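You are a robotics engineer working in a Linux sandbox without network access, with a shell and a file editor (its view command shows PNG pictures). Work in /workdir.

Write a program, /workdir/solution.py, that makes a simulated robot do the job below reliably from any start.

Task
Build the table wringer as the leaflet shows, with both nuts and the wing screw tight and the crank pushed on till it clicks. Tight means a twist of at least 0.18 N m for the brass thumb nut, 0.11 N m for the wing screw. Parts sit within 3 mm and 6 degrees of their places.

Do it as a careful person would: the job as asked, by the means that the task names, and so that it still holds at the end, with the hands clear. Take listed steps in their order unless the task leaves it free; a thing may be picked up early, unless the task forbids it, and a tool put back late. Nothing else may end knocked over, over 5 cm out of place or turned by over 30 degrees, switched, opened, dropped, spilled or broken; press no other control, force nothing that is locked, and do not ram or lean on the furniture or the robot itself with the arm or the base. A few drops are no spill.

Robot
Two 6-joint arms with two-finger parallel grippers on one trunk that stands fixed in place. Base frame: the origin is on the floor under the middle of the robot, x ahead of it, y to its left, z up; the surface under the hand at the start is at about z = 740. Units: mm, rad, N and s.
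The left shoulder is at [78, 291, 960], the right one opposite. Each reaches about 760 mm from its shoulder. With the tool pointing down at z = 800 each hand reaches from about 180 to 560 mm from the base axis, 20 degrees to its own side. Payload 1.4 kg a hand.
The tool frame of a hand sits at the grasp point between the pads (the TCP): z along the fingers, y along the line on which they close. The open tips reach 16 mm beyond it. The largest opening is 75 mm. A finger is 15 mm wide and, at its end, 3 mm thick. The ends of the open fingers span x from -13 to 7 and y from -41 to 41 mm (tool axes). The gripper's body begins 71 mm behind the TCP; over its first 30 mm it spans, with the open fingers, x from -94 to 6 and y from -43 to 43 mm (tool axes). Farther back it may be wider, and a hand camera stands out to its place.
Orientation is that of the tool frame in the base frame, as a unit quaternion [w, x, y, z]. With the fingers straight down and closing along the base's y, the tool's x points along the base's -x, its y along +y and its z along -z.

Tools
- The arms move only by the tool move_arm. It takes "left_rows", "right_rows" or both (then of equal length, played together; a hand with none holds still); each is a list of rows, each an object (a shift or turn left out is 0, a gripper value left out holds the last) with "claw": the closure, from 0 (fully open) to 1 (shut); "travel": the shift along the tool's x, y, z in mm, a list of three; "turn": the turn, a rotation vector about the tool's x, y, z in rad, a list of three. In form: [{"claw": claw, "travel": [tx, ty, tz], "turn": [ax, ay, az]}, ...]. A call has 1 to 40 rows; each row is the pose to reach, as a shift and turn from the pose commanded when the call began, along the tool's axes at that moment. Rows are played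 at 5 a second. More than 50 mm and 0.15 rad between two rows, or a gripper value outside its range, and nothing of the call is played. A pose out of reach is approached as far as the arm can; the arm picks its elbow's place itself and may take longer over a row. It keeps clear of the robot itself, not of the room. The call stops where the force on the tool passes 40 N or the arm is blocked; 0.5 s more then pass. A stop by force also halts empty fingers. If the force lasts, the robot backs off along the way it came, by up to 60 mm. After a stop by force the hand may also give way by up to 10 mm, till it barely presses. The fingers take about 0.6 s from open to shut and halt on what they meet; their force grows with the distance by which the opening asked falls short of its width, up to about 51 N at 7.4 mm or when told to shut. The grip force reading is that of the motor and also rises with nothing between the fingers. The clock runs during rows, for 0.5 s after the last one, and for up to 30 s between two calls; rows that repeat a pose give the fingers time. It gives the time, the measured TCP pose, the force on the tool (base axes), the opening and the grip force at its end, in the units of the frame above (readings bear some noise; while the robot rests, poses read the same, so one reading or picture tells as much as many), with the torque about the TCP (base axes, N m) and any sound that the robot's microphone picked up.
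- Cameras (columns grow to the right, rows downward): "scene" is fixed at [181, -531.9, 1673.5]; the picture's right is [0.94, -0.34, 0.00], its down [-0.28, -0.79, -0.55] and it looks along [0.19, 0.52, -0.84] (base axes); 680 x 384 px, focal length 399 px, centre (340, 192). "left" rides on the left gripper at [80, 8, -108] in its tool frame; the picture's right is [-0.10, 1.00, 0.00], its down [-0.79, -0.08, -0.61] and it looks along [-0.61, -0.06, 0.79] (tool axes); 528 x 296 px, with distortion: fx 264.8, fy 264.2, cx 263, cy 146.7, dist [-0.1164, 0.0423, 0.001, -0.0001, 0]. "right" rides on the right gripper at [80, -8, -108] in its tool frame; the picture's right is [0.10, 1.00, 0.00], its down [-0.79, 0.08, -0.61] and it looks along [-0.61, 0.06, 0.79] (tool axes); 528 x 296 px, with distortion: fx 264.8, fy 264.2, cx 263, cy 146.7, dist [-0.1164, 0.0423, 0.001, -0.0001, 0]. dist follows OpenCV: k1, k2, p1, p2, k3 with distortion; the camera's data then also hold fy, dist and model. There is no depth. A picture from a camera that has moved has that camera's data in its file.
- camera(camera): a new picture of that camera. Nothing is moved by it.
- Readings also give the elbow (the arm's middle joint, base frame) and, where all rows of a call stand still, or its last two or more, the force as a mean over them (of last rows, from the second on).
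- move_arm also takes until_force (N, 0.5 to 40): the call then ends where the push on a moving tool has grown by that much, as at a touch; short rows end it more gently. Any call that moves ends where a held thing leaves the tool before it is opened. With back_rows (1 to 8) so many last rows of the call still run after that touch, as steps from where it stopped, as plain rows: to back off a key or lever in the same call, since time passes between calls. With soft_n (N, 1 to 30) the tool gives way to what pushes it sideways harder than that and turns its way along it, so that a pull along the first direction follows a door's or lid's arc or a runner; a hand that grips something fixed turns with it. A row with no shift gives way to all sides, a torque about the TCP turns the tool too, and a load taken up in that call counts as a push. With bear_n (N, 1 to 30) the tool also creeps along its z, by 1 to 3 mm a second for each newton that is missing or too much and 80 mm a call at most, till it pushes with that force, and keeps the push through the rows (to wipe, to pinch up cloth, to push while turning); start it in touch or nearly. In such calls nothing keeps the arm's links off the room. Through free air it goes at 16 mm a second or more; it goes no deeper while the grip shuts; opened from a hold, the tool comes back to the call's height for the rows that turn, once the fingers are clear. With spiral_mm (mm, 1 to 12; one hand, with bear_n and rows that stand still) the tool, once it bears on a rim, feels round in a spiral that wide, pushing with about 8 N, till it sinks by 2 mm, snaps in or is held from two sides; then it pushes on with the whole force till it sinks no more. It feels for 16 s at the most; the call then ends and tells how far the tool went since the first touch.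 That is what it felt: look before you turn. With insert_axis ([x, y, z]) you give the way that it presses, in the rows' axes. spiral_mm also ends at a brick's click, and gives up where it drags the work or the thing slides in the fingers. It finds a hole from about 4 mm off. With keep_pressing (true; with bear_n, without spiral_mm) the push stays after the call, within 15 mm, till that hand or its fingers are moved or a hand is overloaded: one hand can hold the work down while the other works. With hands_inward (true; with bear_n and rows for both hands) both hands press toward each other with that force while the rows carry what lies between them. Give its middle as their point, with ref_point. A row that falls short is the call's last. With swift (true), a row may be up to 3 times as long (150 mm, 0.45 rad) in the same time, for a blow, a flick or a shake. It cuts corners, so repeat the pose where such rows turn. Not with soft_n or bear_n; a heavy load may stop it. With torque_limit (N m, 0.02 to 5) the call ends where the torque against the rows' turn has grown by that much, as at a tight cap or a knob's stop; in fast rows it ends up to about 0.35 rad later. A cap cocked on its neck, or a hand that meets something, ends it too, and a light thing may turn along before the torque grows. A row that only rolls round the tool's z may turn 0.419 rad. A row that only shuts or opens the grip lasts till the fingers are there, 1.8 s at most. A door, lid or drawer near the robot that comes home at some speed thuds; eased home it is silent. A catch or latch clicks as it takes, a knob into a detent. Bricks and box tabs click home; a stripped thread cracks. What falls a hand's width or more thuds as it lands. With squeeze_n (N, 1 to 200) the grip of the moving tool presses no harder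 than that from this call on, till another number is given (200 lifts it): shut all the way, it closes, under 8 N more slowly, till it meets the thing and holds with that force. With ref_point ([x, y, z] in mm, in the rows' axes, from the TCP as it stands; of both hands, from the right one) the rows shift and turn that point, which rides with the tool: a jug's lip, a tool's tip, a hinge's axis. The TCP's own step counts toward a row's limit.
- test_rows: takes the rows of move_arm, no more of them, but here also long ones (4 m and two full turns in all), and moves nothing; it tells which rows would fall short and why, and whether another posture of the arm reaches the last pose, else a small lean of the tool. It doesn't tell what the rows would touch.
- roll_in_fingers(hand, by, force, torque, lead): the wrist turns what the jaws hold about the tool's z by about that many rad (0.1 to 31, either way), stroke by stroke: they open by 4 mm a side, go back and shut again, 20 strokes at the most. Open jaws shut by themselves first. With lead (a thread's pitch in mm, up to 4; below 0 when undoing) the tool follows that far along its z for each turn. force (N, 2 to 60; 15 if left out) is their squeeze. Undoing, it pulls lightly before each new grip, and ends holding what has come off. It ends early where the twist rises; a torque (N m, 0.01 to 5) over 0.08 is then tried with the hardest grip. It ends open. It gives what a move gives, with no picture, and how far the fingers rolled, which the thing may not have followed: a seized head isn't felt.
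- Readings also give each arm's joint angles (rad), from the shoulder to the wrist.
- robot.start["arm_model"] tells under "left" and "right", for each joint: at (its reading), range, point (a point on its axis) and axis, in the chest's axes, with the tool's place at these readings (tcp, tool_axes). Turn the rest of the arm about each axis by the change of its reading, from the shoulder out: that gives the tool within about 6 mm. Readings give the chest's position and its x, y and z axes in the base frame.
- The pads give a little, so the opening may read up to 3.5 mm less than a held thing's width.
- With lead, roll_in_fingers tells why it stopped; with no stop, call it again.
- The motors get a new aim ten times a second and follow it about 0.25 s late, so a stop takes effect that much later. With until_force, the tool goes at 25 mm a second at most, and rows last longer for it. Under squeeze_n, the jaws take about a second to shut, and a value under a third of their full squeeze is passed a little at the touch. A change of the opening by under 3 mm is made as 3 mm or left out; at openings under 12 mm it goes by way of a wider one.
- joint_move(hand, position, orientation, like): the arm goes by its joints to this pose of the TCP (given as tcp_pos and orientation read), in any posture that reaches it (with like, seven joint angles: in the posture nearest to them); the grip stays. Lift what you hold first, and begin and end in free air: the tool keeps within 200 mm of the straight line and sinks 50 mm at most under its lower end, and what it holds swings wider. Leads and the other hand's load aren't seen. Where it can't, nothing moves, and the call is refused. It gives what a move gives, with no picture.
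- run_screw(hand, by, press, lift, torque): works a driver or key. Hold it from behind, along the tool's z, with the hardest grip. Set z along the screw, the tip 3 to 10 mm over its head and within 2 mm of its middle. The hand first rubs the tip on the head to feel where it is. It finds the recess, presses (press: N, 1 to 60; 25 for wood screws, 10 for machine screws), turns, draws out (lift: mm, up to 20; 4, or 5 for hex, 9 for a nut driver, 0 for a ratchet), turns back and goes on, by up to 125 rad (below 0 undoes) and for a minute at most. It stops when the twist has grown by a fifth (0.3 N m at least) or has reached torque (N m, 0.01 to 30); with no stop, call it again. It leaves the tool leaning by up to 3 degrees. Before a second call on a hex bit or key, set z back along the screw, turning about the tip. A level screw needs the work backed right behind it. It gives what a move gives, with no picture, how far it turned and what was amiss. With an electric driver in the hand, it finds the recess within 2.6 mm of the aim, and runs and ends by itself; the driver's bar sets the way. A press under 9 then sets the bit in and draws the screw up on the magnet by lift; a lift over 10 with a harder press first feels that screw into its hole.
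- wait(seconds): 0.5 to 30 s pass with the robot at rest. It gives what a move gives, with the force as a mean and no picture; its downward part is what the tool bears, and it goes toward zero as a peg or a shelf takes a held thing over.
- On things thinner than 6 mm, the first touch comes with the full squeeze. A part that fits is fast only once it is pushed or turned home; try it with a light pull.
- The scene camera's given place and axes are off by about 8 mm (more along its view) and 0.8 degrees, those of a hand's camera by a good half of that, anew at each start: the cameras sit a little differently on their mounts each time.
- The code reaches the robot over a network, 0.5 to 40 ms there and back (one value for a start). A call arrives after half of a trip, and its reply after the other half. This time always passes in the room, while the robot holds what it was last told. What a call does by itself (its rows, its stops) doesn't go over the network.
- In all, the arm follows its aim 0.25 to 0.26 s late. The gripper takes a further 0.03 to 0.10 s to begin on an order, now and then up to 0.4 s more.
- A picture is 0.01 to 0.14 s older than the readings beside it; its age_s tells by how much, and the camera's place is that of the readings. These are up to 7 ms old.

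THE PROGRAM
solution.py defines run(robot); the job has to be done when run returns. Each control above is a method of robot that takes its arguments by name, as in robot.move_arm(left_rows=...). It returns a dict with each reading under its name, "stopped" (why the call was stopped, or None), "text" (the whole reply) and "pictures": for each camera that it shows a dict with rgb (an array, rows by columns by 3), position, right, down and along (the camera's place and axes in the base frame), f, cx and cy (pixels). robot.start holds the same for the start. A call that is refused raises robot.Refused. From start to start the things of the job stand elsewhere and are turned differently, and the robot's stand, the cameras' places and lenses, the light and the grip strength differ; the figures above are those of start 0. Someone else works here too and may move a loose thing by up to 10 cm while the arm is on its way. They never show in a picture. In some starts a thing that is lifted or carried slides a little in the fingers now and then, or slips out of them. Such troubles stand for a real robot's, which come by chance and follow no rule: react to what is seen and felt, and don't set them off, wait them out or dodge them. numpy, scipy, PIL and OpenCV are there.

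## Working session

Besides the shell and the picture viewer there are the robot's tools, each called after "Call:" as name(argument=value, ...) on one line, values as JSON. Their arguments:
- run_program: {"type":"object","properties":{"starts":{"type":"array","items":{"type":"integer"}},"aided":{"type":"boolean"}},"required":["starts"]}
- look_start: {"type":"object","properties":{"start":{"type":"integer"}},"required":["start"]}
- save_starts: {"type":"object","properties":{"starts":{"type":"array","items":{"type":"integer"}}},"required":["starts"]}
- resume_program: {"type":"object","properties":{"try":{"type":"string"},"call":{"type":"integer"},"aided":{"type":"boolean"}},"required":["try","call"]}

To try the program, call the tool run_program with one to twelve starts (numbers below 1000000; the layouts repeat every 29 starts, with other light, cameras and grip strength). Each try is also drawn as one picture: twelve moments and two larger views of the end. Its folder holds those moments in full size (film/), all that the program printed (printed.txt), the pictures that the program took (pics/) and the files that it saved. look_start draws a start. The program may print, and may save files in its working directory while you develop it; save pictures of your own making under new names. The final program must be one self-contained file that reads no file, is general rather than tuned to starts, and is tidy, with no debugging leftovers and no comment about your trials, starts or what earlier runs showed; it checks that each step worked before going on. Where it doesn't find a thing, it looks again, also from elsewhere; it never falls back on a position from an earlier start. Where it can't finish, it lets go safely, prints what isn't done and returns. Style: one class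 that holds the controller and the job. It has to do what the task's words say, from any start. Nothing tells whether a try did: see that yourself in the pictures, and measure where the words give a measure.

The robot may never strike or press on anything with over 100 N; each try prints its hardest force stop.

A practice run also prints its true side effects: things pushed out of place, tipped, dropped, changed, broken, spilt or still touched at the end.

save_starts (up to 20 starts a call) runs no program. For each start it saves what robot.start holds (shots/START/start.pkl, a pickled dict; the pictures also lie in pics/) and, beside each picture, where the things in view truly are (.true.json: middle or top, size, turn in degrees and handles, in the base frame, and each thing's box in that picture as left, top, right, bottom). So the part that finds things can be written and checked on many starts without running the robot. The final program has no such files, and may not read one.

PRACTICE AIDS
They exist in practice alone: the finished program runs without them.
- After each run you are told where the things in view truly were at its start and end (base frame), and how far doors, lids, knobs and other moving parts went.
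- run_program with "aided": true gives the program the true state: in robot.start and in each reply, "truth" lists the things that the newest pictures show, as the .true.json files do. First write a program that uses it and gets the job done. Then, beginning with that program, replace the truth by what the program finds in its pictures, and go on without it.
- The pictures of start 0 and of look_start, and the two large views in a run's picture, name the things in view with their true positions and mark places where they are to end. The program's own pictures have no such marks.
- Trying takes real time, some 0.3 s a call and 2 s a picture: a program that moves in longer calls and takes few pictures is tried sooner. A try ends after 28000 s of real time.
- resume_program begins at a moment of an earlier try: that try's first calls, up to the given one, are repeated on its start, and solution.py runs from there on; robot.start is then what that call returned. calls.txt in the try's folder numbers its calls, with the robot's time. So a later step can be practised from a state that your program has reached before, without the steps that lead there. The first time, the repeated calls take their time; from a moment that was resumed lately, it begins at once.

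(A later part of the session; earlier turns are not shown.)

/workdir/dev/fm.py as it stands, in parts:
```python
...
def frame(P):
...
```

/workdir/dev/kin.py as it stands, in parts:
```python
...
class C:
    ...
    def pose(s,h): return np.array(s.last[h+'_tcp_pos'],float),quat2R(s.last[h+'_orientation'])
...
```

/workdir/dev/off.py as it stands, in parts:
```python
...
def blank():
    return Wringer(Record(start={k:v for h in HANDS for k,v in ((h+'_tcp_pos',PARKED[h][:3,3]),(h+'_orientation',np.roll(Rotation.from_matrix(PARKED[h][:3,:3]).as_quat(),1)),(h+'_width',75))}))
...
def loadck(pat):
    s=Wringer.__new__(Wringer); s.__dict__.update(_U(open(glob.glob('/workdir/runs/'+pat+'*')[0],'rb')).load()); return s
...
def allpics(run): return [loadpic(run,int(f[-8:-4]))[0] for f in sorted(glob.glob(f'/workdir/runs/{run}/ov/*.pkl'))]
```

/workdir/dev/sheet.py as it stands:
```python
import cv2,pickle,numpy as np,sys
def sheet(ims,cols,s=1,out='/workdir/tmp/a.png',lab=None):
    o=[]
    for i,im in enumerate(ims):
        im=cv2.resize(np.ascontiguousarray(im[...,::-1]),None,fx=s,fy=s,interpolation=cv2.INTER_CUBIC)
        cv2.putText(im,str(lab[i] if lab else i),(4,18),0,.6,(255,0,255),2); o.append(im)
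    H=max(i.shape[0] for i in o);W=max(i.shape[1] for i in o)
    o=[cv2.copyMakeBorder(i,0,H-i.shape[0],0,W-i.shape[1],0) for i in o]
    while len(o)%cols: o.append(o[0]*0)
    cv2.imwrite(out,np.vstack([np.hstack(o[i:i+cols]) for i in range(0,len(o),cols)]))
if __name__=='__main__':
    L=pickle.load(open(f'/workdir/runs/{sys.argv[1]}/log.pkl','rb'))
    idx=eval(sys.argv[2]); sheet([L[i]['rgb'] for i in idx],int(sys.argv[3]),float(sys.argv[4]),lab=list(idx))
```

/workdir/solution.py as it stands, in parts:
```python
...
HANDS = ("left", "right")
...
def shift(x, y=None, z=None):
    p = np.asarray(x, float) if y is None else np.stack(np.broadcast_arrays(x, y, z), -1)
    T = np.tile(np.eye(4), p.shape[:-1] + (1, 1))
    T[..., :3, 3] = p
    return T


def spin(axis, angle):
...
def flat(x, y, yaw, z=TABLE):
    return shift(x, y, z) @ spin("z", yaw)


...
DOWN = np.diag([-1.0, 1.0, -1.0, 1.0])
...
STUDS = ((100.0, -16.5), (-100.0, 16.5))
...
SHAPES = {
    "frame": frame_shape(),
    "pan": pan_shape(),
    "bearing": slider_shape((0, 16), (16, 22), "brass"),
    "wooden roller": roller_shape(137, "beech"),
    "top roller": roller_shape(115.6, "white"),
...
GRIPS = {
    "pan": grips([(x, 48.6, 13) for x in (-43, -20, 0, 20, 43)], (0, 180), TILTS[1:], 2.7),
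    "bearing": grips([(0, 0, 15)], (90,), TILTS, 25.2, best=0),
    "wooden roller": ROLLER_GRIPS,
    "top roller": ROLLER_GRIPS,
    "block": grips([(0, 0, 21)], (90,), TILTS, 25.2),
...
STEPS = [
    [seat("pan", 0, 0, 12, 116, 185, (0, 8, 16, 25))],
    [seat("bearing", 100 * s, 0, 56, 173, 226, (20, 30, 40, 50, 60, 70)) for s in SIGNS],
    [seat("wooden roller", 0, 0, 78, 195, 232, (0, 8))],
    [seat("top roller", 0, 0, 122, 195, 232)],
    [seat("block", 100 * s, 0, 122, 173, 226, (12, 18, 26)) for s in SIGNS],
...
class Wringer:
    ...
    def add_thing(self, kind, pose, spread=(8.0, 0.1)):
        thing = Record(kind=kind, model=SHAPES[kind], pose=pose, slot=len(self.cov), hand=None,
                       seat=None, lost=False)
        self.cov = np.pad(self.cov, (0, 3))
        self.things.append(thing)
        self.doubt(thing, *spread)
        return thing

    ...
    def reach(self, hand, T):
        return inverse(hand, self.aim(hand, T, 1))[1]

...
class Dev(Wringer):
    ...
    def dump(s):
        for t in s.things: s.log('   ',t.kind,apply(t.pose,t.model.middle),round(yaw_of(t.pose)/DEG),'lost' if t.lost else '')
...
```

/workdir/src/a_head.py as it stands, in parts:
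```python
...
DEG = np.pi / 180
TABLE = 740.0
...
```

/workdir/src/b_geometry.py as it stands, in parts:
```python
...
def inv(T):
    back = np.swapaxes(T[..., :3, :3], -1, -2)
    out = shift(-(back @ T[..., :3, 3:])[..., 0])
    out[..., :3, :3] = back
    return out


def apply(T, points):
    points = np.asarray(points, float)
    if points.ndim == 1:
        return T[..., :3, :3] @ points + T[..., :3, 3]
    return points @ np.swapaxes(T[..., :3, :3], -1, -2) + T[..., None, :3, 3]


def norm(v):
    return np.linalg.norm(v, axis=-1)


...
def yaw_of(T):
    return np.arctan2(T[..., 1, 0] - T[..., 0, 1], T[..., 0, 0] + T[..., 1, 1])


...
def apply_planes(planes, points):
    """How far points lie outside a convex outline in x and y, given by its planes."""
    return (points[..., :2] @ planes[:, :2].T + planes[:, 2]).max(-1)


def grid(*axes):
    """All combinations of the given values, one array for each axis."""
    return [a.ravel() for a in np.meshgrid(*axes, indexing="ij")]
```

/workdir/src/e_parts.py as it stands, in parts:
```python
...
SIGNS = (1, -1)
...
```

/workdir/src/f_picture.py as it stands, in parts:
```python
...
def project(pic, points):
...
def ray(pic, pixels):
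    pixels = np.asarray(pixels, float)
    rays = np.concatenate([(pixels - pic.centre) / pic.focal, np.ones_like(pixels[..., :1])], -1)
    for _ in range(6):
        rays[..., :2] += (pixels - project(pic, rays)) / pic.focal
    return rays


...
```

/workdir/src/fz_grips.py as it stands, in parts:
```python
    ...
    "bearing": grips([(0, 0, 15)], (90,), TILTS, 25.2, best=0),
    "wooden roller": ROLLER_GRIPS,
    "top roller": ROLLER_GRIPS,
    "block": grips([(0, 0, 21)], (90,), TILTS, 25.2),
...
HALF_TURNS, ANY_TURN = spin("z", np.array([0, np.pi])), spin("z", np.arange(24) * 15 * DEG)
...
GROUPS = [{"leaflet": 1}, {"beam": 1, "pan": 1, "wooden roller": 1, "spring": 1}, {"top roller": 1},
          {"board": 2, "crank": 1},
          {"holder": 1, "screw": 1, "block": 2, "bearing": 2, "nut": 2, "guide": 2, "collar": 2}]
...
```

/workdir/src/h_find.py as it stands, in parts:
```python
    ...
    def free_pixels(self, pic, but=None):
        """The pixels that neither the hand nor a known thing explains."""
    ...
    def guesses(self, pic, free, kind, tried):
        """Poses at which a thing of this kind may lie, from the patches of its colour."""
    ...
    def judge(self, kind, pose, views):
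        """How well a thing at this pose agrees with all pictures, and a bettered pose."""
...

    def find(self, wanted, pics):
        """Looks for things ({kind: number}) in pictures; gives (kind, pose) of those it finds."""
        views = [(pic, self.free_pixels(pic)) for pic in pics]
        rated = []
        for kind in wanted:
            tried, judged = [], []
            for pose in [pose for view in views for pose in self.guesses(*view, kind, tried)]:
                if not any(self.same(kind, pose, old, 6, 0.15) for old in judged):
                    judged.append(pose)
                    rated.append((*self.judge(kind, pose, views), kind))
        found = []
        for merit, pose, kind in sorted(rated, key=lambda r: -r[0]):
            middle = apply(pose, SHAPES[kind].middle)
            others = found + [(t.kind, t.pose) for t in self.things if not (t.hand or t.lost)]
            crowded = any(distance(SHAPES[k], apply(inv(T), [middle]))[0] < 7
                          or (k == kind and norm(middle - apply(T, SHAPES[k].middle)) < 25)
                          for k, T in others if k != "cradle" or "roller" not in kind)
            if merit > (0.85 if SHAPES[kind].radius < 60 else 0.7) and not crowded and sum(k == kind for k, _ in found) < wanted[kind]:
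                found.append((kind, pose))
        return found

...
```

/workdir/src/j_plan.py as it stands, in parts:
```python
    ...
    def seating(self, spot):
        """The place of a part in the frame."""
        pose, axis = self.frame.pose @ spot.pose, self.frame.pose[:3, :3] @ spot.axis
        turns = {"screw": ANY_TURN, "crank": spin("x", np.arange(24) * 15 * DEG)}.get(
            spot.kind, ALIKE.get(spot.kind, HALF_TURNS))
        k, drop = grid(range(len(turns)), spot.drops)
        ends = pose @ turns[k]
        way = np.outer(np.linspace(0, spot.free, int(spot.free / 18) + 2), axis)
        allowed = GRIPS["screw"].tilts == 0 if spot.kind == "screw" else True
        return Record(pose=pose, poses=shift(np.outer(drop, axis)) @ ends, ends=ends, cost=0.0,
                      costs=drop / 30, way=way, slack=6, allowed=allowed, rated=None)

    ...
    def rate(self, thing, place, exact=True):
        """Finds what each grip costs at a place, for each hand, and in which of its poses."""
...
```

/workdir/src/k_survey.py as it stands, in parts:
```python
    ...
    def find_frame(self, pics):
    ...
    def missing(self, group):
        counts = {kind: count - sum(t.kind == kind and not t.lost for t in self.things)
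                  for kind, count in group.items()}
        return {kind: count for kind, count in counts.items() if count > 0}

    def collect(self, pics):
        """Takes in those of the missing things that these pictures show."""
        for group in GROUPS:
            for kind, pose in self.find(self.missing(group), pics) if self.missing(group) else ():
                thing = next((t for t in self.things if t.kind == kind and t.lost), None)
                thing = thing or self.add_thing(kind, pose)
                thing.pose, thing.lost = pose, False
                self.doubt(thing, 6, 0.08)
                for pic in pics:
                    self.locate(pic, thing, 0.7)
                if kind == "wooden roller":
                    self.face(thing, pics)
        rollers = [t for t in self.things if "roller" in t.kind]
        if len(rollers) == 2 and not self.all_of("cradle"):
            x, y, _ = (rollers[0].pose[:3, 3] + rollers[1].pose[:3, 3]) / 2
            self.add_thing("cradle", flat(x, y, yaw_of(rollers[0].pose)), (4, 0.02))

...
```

View /workdir/tmp/a.png

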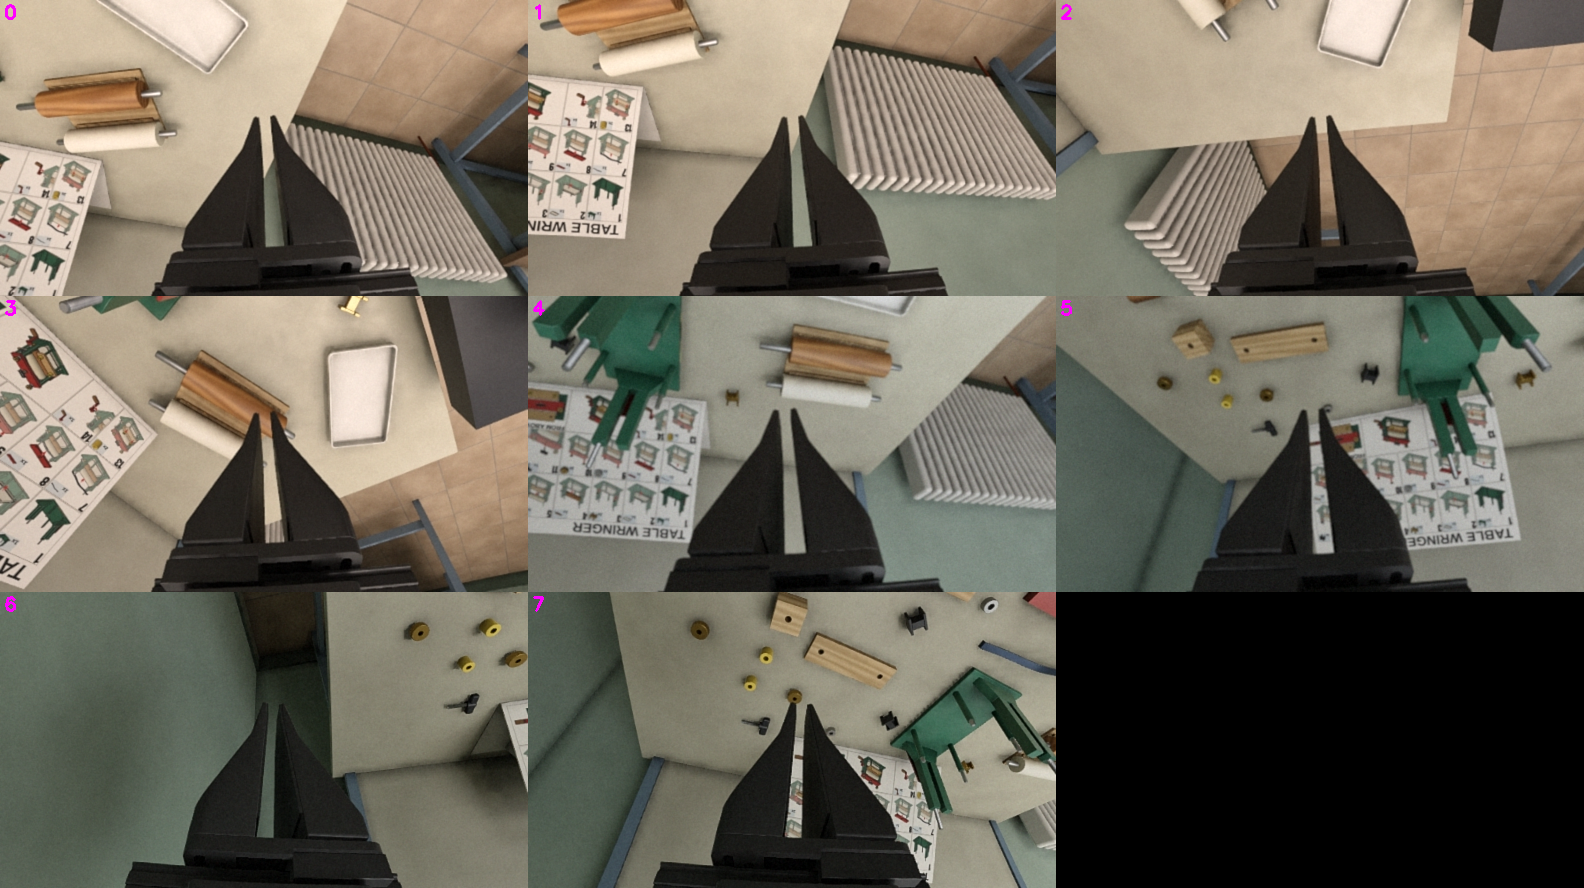

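```bash
cd /workdir/dev && export OMP_NUM_THREADS=1 && python3 - <<'EOF'
from off import *
ims=[]
for r,kind,st in (('023_start59','top roller','white'),('023_start67','leaflet','paper')):
    s=loadck(r+'/ck'); P=allpics(r)
    print([(t.kind,t.pose[:2,3].round(),round(yaw_of(t.pose)/DEG)) for t in s.things if t.kind in('leaflet','frame','wooden roller')])
    V=[(p,s.free_pixels(p)) for p in P[:16]]
    for i,(p,f) in enumerate(V):
        for g in s.guesses(p,f,kind,[]):
            m,g2=s.judge(kind,g,V); print(i,g[:2,3],round(yaw_of(g)/DEG),round(m,2),g2[:2,3])
    for i in ((0,1,3) if kind!='leaflet' else (1,4,12)):
        p,f=V[i]; ims.append(np.repeat(((p.odds[st]+2)*63*f).astype('u1')[...,None],3,2))
sheet(ims,3)
for n in range(58,70):
    s=loadck(f'023_start{n}/ck'); o=''
    for t in s.things:
        if t.kind in('leaflet','frame','cradle','holder'): o+=f' {t.kind} {t.pose[:2,3].round()} {yaw_of(t.pose)/DEG:.0f}'
    R=[t for t in s.things if 'roller' in t.kind]
    if len(R)==2: o+=' '+str(apply(inv(R[0].pose),R[1].pose[:3,3]).round())
    print(n,o)
EOF
```

```text
[('frame', array([416., -25.]), -81), ('leaflet', array([625.,  25.]), 0), ('wooden roller', array([445., 266.]), -68)]
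0 [539.08 283.75] 117 0.6 [522.34 294.69]
1 [523.07 293.02] 112 0.86 [522.34 293.29]
6 [521.2  295.35] 112 0.85 [522.35 293.31]
[('frame', array([506., 280.]), 175), ('wooden roller', array([471., 615.]), -90)]
3 [730.31 327.28] -18 0.47 [722.99 318.25]
4 [672.25 185.27] -2 0.73 [661.77 172.85]
6 [682.24 165.28] 5 0.95 [672.17 166.31]
58  frame [528. 117.] 69 leaflet [689.  26.] -0 holder [ 416. -257.] 2 cradle [524. 456.] -102 [-4. 77.  0.]
59  frame [416. -25.] -81 leaflet [625.  25.] -0 holder [ 352. -426.] 90
60  frame [504. 163.] 162 leaflet [673.  79.] -1 holder [ 392. -279.] -1 cradle [595. 432.] -84 [ 2. 82.  0.]
61  frame [524.  71.] 170 leaflet [680.  79.] -2 holder [ 401. -328.] -1 cradle [583. 399.] -86 [ 1. 84.  0.]
62  frame [574.  22.] -104 leaflet [747. -47.] 2 holder [ 462. -364.] 1 cradle [572. 328.] -88 [ 2. 81.  0.]
63  frame [499. 175.] 92 leaflet [658. 150.] 4 holder [ 410. -225.] 0 cradle [539. 503.] -98 [ 0. 83.  0.]
64  frame [402.  98.] 91 leaflet [649.  98.] -0 holder [ 356. -276.] 0 cradle [452. 416.] -99 [ 1. 82.  0.]
65  frame [459.  60.] -68 leaflet [616. 143.] -1 holder [ 348. -325.] 0 cradle [465. 373.] -89 [ 1. 82.  0.]
66  frame [563. 266.] 97 leaflet [702. 333.] -0 holder [ 397. -126.] -0 cradle [518. 570.] -107 [ 1. 81.  0.]
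67  frame [506. 280.] 175 holder [ 398. -120.] -0 cradle [515. 618.] -90 [-6. 86.  0.]
68  frame [438. 131.] -89 leaflet [632. 172.] -3 holder [ 355. -227.] -0 cradle [458. 490.] -96 [ 1. 81.  0.]
69  frame [570.  45.] 85 leaflet [690. -62.] -3 holder [ 407. -364.] 1 cradle [545. 372.] -61 [ 2. 82.  0.]
```

View /workdir/tmp/a.png

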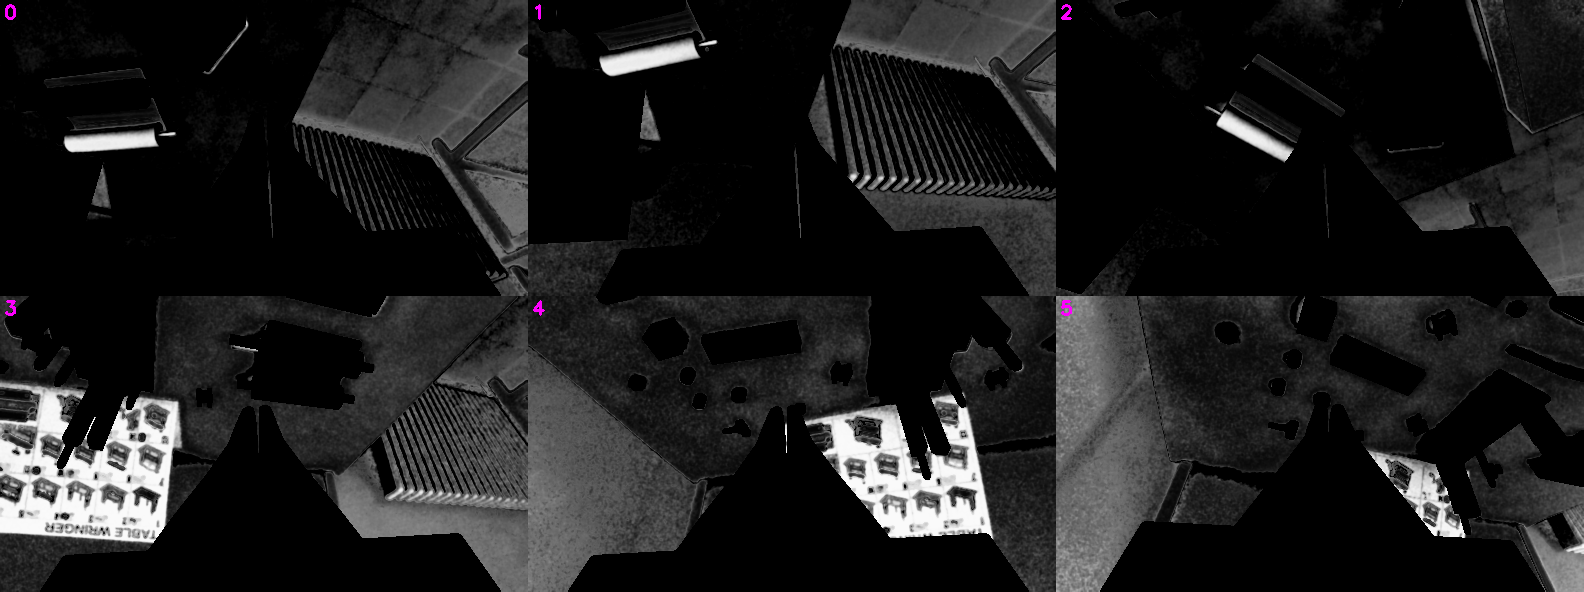

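```bash
cd /workdir/dev && export OMP_NUM_THREADS=1 && cat > resurvey.py <<'EOF'
from off import *
def resurvey(r,v=False):
    c=loadck(r+'/ck'); s=blank(); s.mount,s.given,s.lens=c.mount,c.given,c.lens; P=allpics(r)[:16]
    if v:
        j=s.judge
        def judge(kind,pose,views):
            o=j(kind,pose,views)
            if kind in v: print('   ',kind,pose[:2,3].round(),round(yaw_of(pose)/DEG),round(o[0],2))
            return o
        s.judge=judge
    t=time.time(); s.find_frame(P); s.collect(P); 
    return s,P,[s.missing(g) for g in GROUPS if s.missing(g)],round(time.time()-t)
if __name__=='__main__':
    s,P,m,t=resurvey(sys.argv[1],sys.argv[2:]); print(m,t); print([(t.kind,*t.pose[:2,3].round().tolist()) for t in s.things])
EOF
(python3 resurvey.py 023_start59 'top roller' > ../tmp/o1 & python3 resurvey.py 023_start67 leaflet > ../tmp/o2; wait; python3 resurvey.py 023_start63 x | head -1; cat ../tmp/o1 ../tmp/o2)
```

```text
[{'screw': 1}] 45
    top roller [538. 283.] 117 0.53
[{'top roller': 1}] 36
[('frame', 416.0, -25.0), ('leaflet', 624.0, 25.0), ('beam', 228.0, -42.0), ('spring', 303.0, -54.0), ('wooden roller', 445.0, 266.0), ('pan', 278.0, 371.0), ('board', 669.0, -294.0), ('crank', 204.0, -448.0), ('board', 407.0, -253.0), ('holder', 352.0, -426.0), ('guide', 503.0, -502.0), ('guide', 265.0, -399.0), ('collar', 345.0, -556.0), ('bearing', 283.0, 114.0), ('collar', 478.0, -197.0), ('nut', 250.0, -308.0), ('nut', 619.0, -434.0), ('bearing', 232.0, 236.0), ('screw', 586.0, -508.0), ('block', 353.0, -504.0), ('block', 248.0, -228.0)]
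    leaflet [579. 164.] 7 0.37
    leaflet [767. 318.] -12 0.44
    leaflet [757. 190.] -7 0.56
[{'leaflet': 1}, {'pan': 1}] 52
[('frame', 506.0, 281.0), ('beam', 245.0, 318.0), ('wooden roller', 471.0, 615.0), ('spring', 340.0, 325.0), ('top roller', 558.0, 621.0), ('board', 271.0, 42.0), ('board', 453.0, 10.0), ('crank', 254.0, -101.0), ('guide', 483.0, -135.0), ('guide', 551.0, -149.0), ('holder', 398.0, -120.0), ('nut', 470.0, -249.0), ('nut', 558.0, -60.0), ('collar', 289.0, 160.0), ('block', 347.0, 68.0), ('bearing', 282.0, 467.0), ('screw', 664.0, -149.0), ('collar', 633.0, 50.0), ('block', 552.0, 150.0), ('bearing', 634.0, 445.0), ('cradle', 515.0, 618.0)]
```

```bash
cd /workdir && python3 - <<'EOF'
import re
def sub(f,a,b,n=1):
    t=open(f).read(); assert a in t,(f,a); open(f,'w').write(t.replace(a,b,n))
sub('src/f_picture.py',"        rays[..., :2] += (pixels - project(pic, rays)) / pic.focal\n","        rays[..., :2] = np.clip(rays[..., :2] + (pixels - project(pic, rays)) / pic.focal, -3, 3)\n")
sub('src/h_find.py',"def find(self, wanted, pics):","def find(self, wanted, pics, thorough):")
sub('src/h_find.py',"""            for pose in [pose for view in views for pose in self.guesses(*view, kind, tried)]:
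""","""            for pose in [pose for view in views
                         for pose in self.guesses(*view, kind, [] if thorough else tried)]:
""")
sub('src/h_find.py',"""            if merit > (0.85 if SHAPES[kind].radius < 60 else 0.7) and not crowded and sum(k == kind for k, _ in found) < wanted[kind]:
""","""            if (merit > (0.85 if SHAPES[kind].radius < 60 else 0.7) and not crowded
                    and sum(k == kind for k, _ in found) < wanted[kind]):
""")
sub('src/k_survey.py',"""        for group in GROUPS:
            for kind, pose in self.find(self.missing(group), pics) if self.missing(group) else ():
""","""        for thorough, group in product((False, True) if len(pics) > 1 else (True,), GROUPS):
            wanted = self.missing(group)
            for kind, pose in self.find(wanted, pics, thorough) if wanted else ():
""")
sub('src/j_plan.py','''        allowed = GRIPS["screw"].tilts == 0 if spot.kind == "screw" else True
''','''        allowed = abs(GRIPS["screw"].tilts) <= 50 if spot.kind == "screw" else True
''')
EOF
cat > dev/fmap3.py <<'EOF'
from off import *
import multiprocessing as mp
s0=blank()
def arcs(P,depth):
    out=[]
    for h in HANDS:
        b=[]
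        for tilt in (0,10,20,30):
            T=shift(P)@spin('z',np.arange(72)*5*DEG)@spin('y',-tilt*DEG)@DOWN@shift(0,0,-depth)
            ok=np.tile(s0.reach(h,T)>.07,2); r=best=0
            for o in ok: r=r+1 if o else 0; best=max(best,r)
            b.append(min(max(best-1,0)*5,360))
        out.append(b)
    return np.array(out)
def job(a):
    x,y,yaw=a; s=blank(); s.frame=s.add_thing('frame',flat(x,y,yaw*DEG)); F=s.frame.pose; out={}
    for i,step in enumerate(STEPS):
        for j,spot in enumerate(step):
            th=s.add_thing(spot.kind,F@spot.pose)
            if spot.kind in('bearing','block','board','guide','crank','screw'):
                r=s.rate(th,s.seating(spot)).rated; out[spot.kind+str(j)]=r.min(1)
                if spot.kind=='screw': out['screw45']=r[:,abs(GRIPS['screw'].tilts)>40].min(1)
                if spot.kind=='bearing' and not np.isfinite(r).any(): return a,out
    for j,st in enumerate(STUDS): out[f'arc{j}']=arcs(apply(F,(*st,224)),7)
    out['arcS']=arcs(apply(F,(0,0,232)),9)
    return a,out
if __name__=='__main__':
    A=list(product((320,350,380,410,440),range(-240,281,40),[y+k for k in(0,180) for y in range(-75,76,15)]))
    pickle.dump(mp.Pool(2).map(job,A,4),open('../tmp/fmap3.pkl','wb'))
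EOF
cd dev; export OMP_NUM_THREADS=1; (nohup python3 fmap3.py > ../tmp/fmap3.log 2>&1 &) ; sleep 2; cat ../runs/013_start21/printed.txt | tail -30 | cut -c1-200; sed -n 1,60p ../runs/013_start21/solution.py | cut -c1-220
```

```text
jm left [370 160 990] 0.6 [-12.2   1.1  -3.4] [0.09 3.41 0.14] None 2.2
go left [370 160 990] 0.6 [-2.1 -1.1 -1.2] [-0.39  0.82  0.15] [4.7, -4.2, 1.8] 75.1 None 3.3
go left [406. 160. 895.] 0.97 [-0.7  0.1  0.1] [0.12 0.13 0.5 ] [-1.1, -1.6, 2.6] 75.1 None 4.8
go left [406. 160. 895.] 0.97 [ 0.2 -1.7 -1.2] [ 0.4   0.13 -2.26] [3.9, -7.0, 4.0] 16.7 None 6.9
go left [406. 160. 920.] 0.87 [-16.4   4.5 -17.8] [ 1.56  4.8  -0.11] [-2.4, -3.4, -31.1] 16.3 None 9.1
go left [439.6  159.13 920.  ] 0.87 [-22.8   13.37 -15.9 ] [3.76 5.52 1.22] [-13.0, 3.2, -24.6] 16.0 None 11.0
go left [472.69 153.25 920.  ] 0.84 [-24.09  19.85 -14.5 ] [4.96 5.6  0.86] [-13.8, 8.3, -18.1] 16.0 None 12.9
go left [504.53 142.48 920.  ] 0.77 [-8.43 24.32 -3.6 ] [5.67 1.88 2.78] [-9.4, 11.6, -0.7] 16.3 None 14.8
go left [543.8  120.98 920.  ] 0.4 [-13.2   28.92  -6.8 ] [6.01 3.24 4.04] [-12.3, 14.4, 0.4] 16.3 None 17.1
go left [531.7  105.06 920.  ] 0.46 [ 6.8  32.54 -6.2 ] [ 7.1  -0.99  2.25] [19.0, 8.9, 0.3] 17.3 None 18.7
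go left [519.6   89.14 920.  ] 0.51 [17.3  39.56 -0.3 ] [ 8.96 -3.55  1.72] [17.9, 13.7, 2.2] 17.7 None 20.4
go left [501.44  65.25 920.  ] 0.57 [32.06 49.35  8.7 ] [11.61 -7.67  1.39] [17.6, 18.4, 8.2] 18.4 None 22.1
go left [483.29  41.37 920.  ] 0.61 [42.01 61.83 18.6 ] [ 15.12 -10.86   1.94] [17.5, 23.3, 14.2] 18.7 None 24.0
go left [507.49  73.21 920.  ] 0.55 [27.81 44.19  7.3 ] [11.45 -7.27  2.68] [-1.3, 19.9, -1.3] 18.4 None 25.9
go left [525.65  97.1  920.  ] 0.48 [11.65 24.5   6.6 ] [ 6.72 -3.64  0.02] [-6.7, 11.5, 4.1] 16.7 None 27.9
go left [525.65  97.1  895.  ] 0.58 [10.45 24.9  21.2 ] [ 6.32 -4.03 -0.41] [-5.2, 11.2, 27.4] 16.7 None 30.0
go left [525.65  97.1  895.  ] 0.58 [2.85 6.1  5.  ] [ 1.99 -1.11  0.07] [-9.0, 3.4, 4.4] 75.1 None 32.1
go left [501.41 115.52 958.03] 0.57 [ 8.29  1.68 -0.93] [ 1.03 -1.64  0.27] [4.6, -0.1, -4.3] 75.1 None 33.6
import sys; sys.path.insert(0,'/workdir/dev')
from kin import *
def run(robot):
    c=C(robot); h='left'; R=Ry(-.45)@DOWN
    c.jm('right',[300,-330,990],DOWN,v=False)
    c.jm(h,[370,160,990],R); c.go(h,[370,160,990],hold=2)
    P=np.array([406,160,895.]); c.go(h,P,hold=2); c.pic(h)
    c.go(h,P,claw=1,hold=5); c.pic(h)
    P[2]+=25; c.go(h,P,hold=3,step=5)
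    O=np.array([417,-64,0])
    for a in (-.15,-.3,-.45,-.65):
        c.go(h,O+Rz(a)@(P-O),Rz(a)@R,hold=3,step=10)
    c.pic(h);c.pic('scene'); P=c.cmd[h][0]; u=Rz(-.65)@[0,1,0]
    for d in (-20,-40,-70,-100,-60,-30):
        c.go(h,P+u*d,hold=3,step=10)
    P=c.cmd[h][0]-[0,0,25]; c.go(h,P,hold=3,step=5); c.go(h,P,claw=0,hold=5)
    c.go(h,P-c.cmd[h][1][:,2]*70,hold=3)
    c.save()
```

```bash
cd /workdir && cat > src/m_walk.py <<'EOF'
    # -- bringing the frame within reach --------------------------------------------------------
    # It is too heavy to be carried or dragged, so it is walked like a cupboard: one end is
    # lifted a little and swung round the leading corner of the other end.

    def workable(self, pose):
        """Whether every part could be put in, with the frame at this pose."""
        kept = self.things, self.frame
        self.frame = Record(**{**vars(self.frame), "pose": pose})
        self.things = [self.frame] + [thing for thing in self.things if thing.kind in FIXTURES]
        try:
            for spot in (spot for step in STEPS for spot in step):
                part = Record(kind=spot.kind, model=SHAPES[spot.kind], pose=pose @ spot.pose,
                              hand=None, lost=False)
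                self.things.append(part)
                if self.rate(part, self.seating(spot)).rated.min() > 4.5:
                    return False
                if spot.kind in THREADS and self.turning(part, spot) is None:
                    return False
            return True
        finally:
            self.things, self.frame = kept

    def outlines(self):
        """The things round the frame, points of their outlines, and where each one's begin."""
        things = [t for t in self.things if t is not self.frame and not t.lost and not t.seat]
        clouds = [apply(t.pose, t.model.corners if t.model.radius < 40 else t.model.points) for t in things]
        clouds = [c[c[:, 2] < TABLE + 60] for c in clouds]
        clouds = [c[np.unique((c[:, :2] / 22).round(), axis=0, return_index=True)[1]] for c in clouds]
        return things, np.concatenate(clouds), np.cumsum([0] + [len(c) for c in clouds[:-1]])

    def cheek_margins(self, poses, ends):
        """For each hand and grip, how well it reaches one cheek at all of a row of poses."""
        tools = (poses @ HALF_TURNS[(ends < 0) * 1][:, None])[:, :, None] @ CHEEK_GRIPS.poses
        return np.stack([self.reach(hand, shift(0, 0, HEAVE) @ tools).min(1) for hand in HANDS], 1)

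    def walks(self, banned):
        """Series of swings that end at a station, the cheapest first."""
        things, points, firsts = self.outlines()
        fixed = np.array([t.kind in FIXTURES or "roller" in t.kind for t in things])

        def gaps(poses, zone=FOOTPRINT):
            return np.minimum.reduceat(outside(apply(inv(poses), points), zone), firsts, -1)

        least = np.minimum(gaps(self.frame.pose) - 3, 14)
        ends, angles = grid(SIGNS, np.r_[-50:0:5, 5:51:5] * DEG)
        motions = swinging(ends[:, None], angles[:, None], np.linspace(0, 1, 4))
        poses, paths = self.frame.pose[None], np.zeros((1, 0), int)
        touched, found = np.zeros((1, len(things)), bool), []
        for depth in range(1, 9):
            node, move = grid(range(len(poses)), [k for k in range(len(ends))
                                                  if depth > 1 or (ends[k], angles[k]) not in banned])
            new = poses[node] @ motions[move, -1]
            misses = norm(apply(new, CHEEKS)[:, None] - apply(STATIONS, CHEEKS)).sum(-1)
            miss = (misses + STATION_COSTS).min(1)
            order = np.argsort(miss / 150 + touched[node].sum(1))
            cells = np.c_[new[order, :2, 3] / (6 + miss[order, None] // 100 * 9), yaw_of(new[order]) / 0.08]
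            order = order[np.sort(np.unique(cells.round(), axis=0, return_index=True)[1])][:500]
            sweep = poses[node[order], None] @ motions[move[order]]
            gap = gaps(sweep[:, 1:]).min(1)
            good = ((gap > least)[:, fixed].all(1)
                    & (apply_planes(self.table, apply(sweep, CHEEKS)).max((1, 2)) < -30))
            good[good] = self.cheek_margins(sweep[good, ::3], ends[move[order[good]]]).max((1, 2)) > 0.15
            order, gap = order[good], gap[good]
            poses, paths = new[order], np.c_[paths[node[order]], move[order]]
            touched = touched[node[order]] | (gap < np.maximum(least, 0) + 0) & ~fixed
            for k in np.flatnonzero(misses[order].min(1) < 45):
                gap = gaps(poses[k], WORK_ZONE)
                if (gap[fixed] > 0).all():
                    in_way = touched[k] | (gap <= 0)
                    found.append(Record(cost=depth + in_way.sum() + miss[order[k]] / 20, pose=poses[k],
                                        swings=list(zip(ends[paths[k]], angles[paths[k]])),
                                        in_way=[t for t, hit in zip(things, in_way) if hit]))
            if not len(poses) or (found and min(walk.cost for walk in found) < depth + 3):
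                break
        return sorted(found, key=lambda walk: walk.cost)
EOF
cat runs/023_start58/log.txt | tail -26 | cut -c1-100; cat tmp/fmap3.log
```

```text
44 55s     frame [526.  112.4 849.2] 69 
44 55s     leaflet [765.3  25.3 874.5] 0 
44 55s     beam [292.6 102.  750.1] 89 
44 55s     spring [353.4  69.  750.3] 92 
44 55s     pan [325.2 473.2 750. ] 69 
44 55s     wooden roller [483.6 451.2 770. ] -102 
44 55s     top roller [562.  449.7 770. ] 81 
44 55s     board [ 478.9 -146.1  746. ] 94 
44 55s     board [ 605.3 -164.8  746. ] 97 
44 55s     crank [ 333.8 -268.5  751.9] -86 
44 55s     guide [ 500.5 -260.   751. ] 0 
44 55s     nut [311.3 -76.4 751.1] 0 
44 55s     holder [ 416.2 -256.8  758.8] 2 
44 55s     collar [ 305.7 -341.   746. ] 0 
44 55s     nut [ 375.7 -139.9  751.1] 0 
44 55s     guide [ 276.4 -197.1  751. ] 0 
44 55s     collar [ 540.  -165.4  746. ] 0 
44 55s     bearing [310.8 256.9 751. ] 64 
44 55s     screw [ 523.8 -331.1  747.8] -180 
44 55s     block [ 459.4 -342.5  753. ] 85 
44 55s     bearing [488.5 292.9 751. ] 102 
44 55s     block [ 268.8 -131.8  753. ] 159 
44 55s     cradle [523.9 455.6 747.5] -102 
44 55s CK survey cpu 38
```

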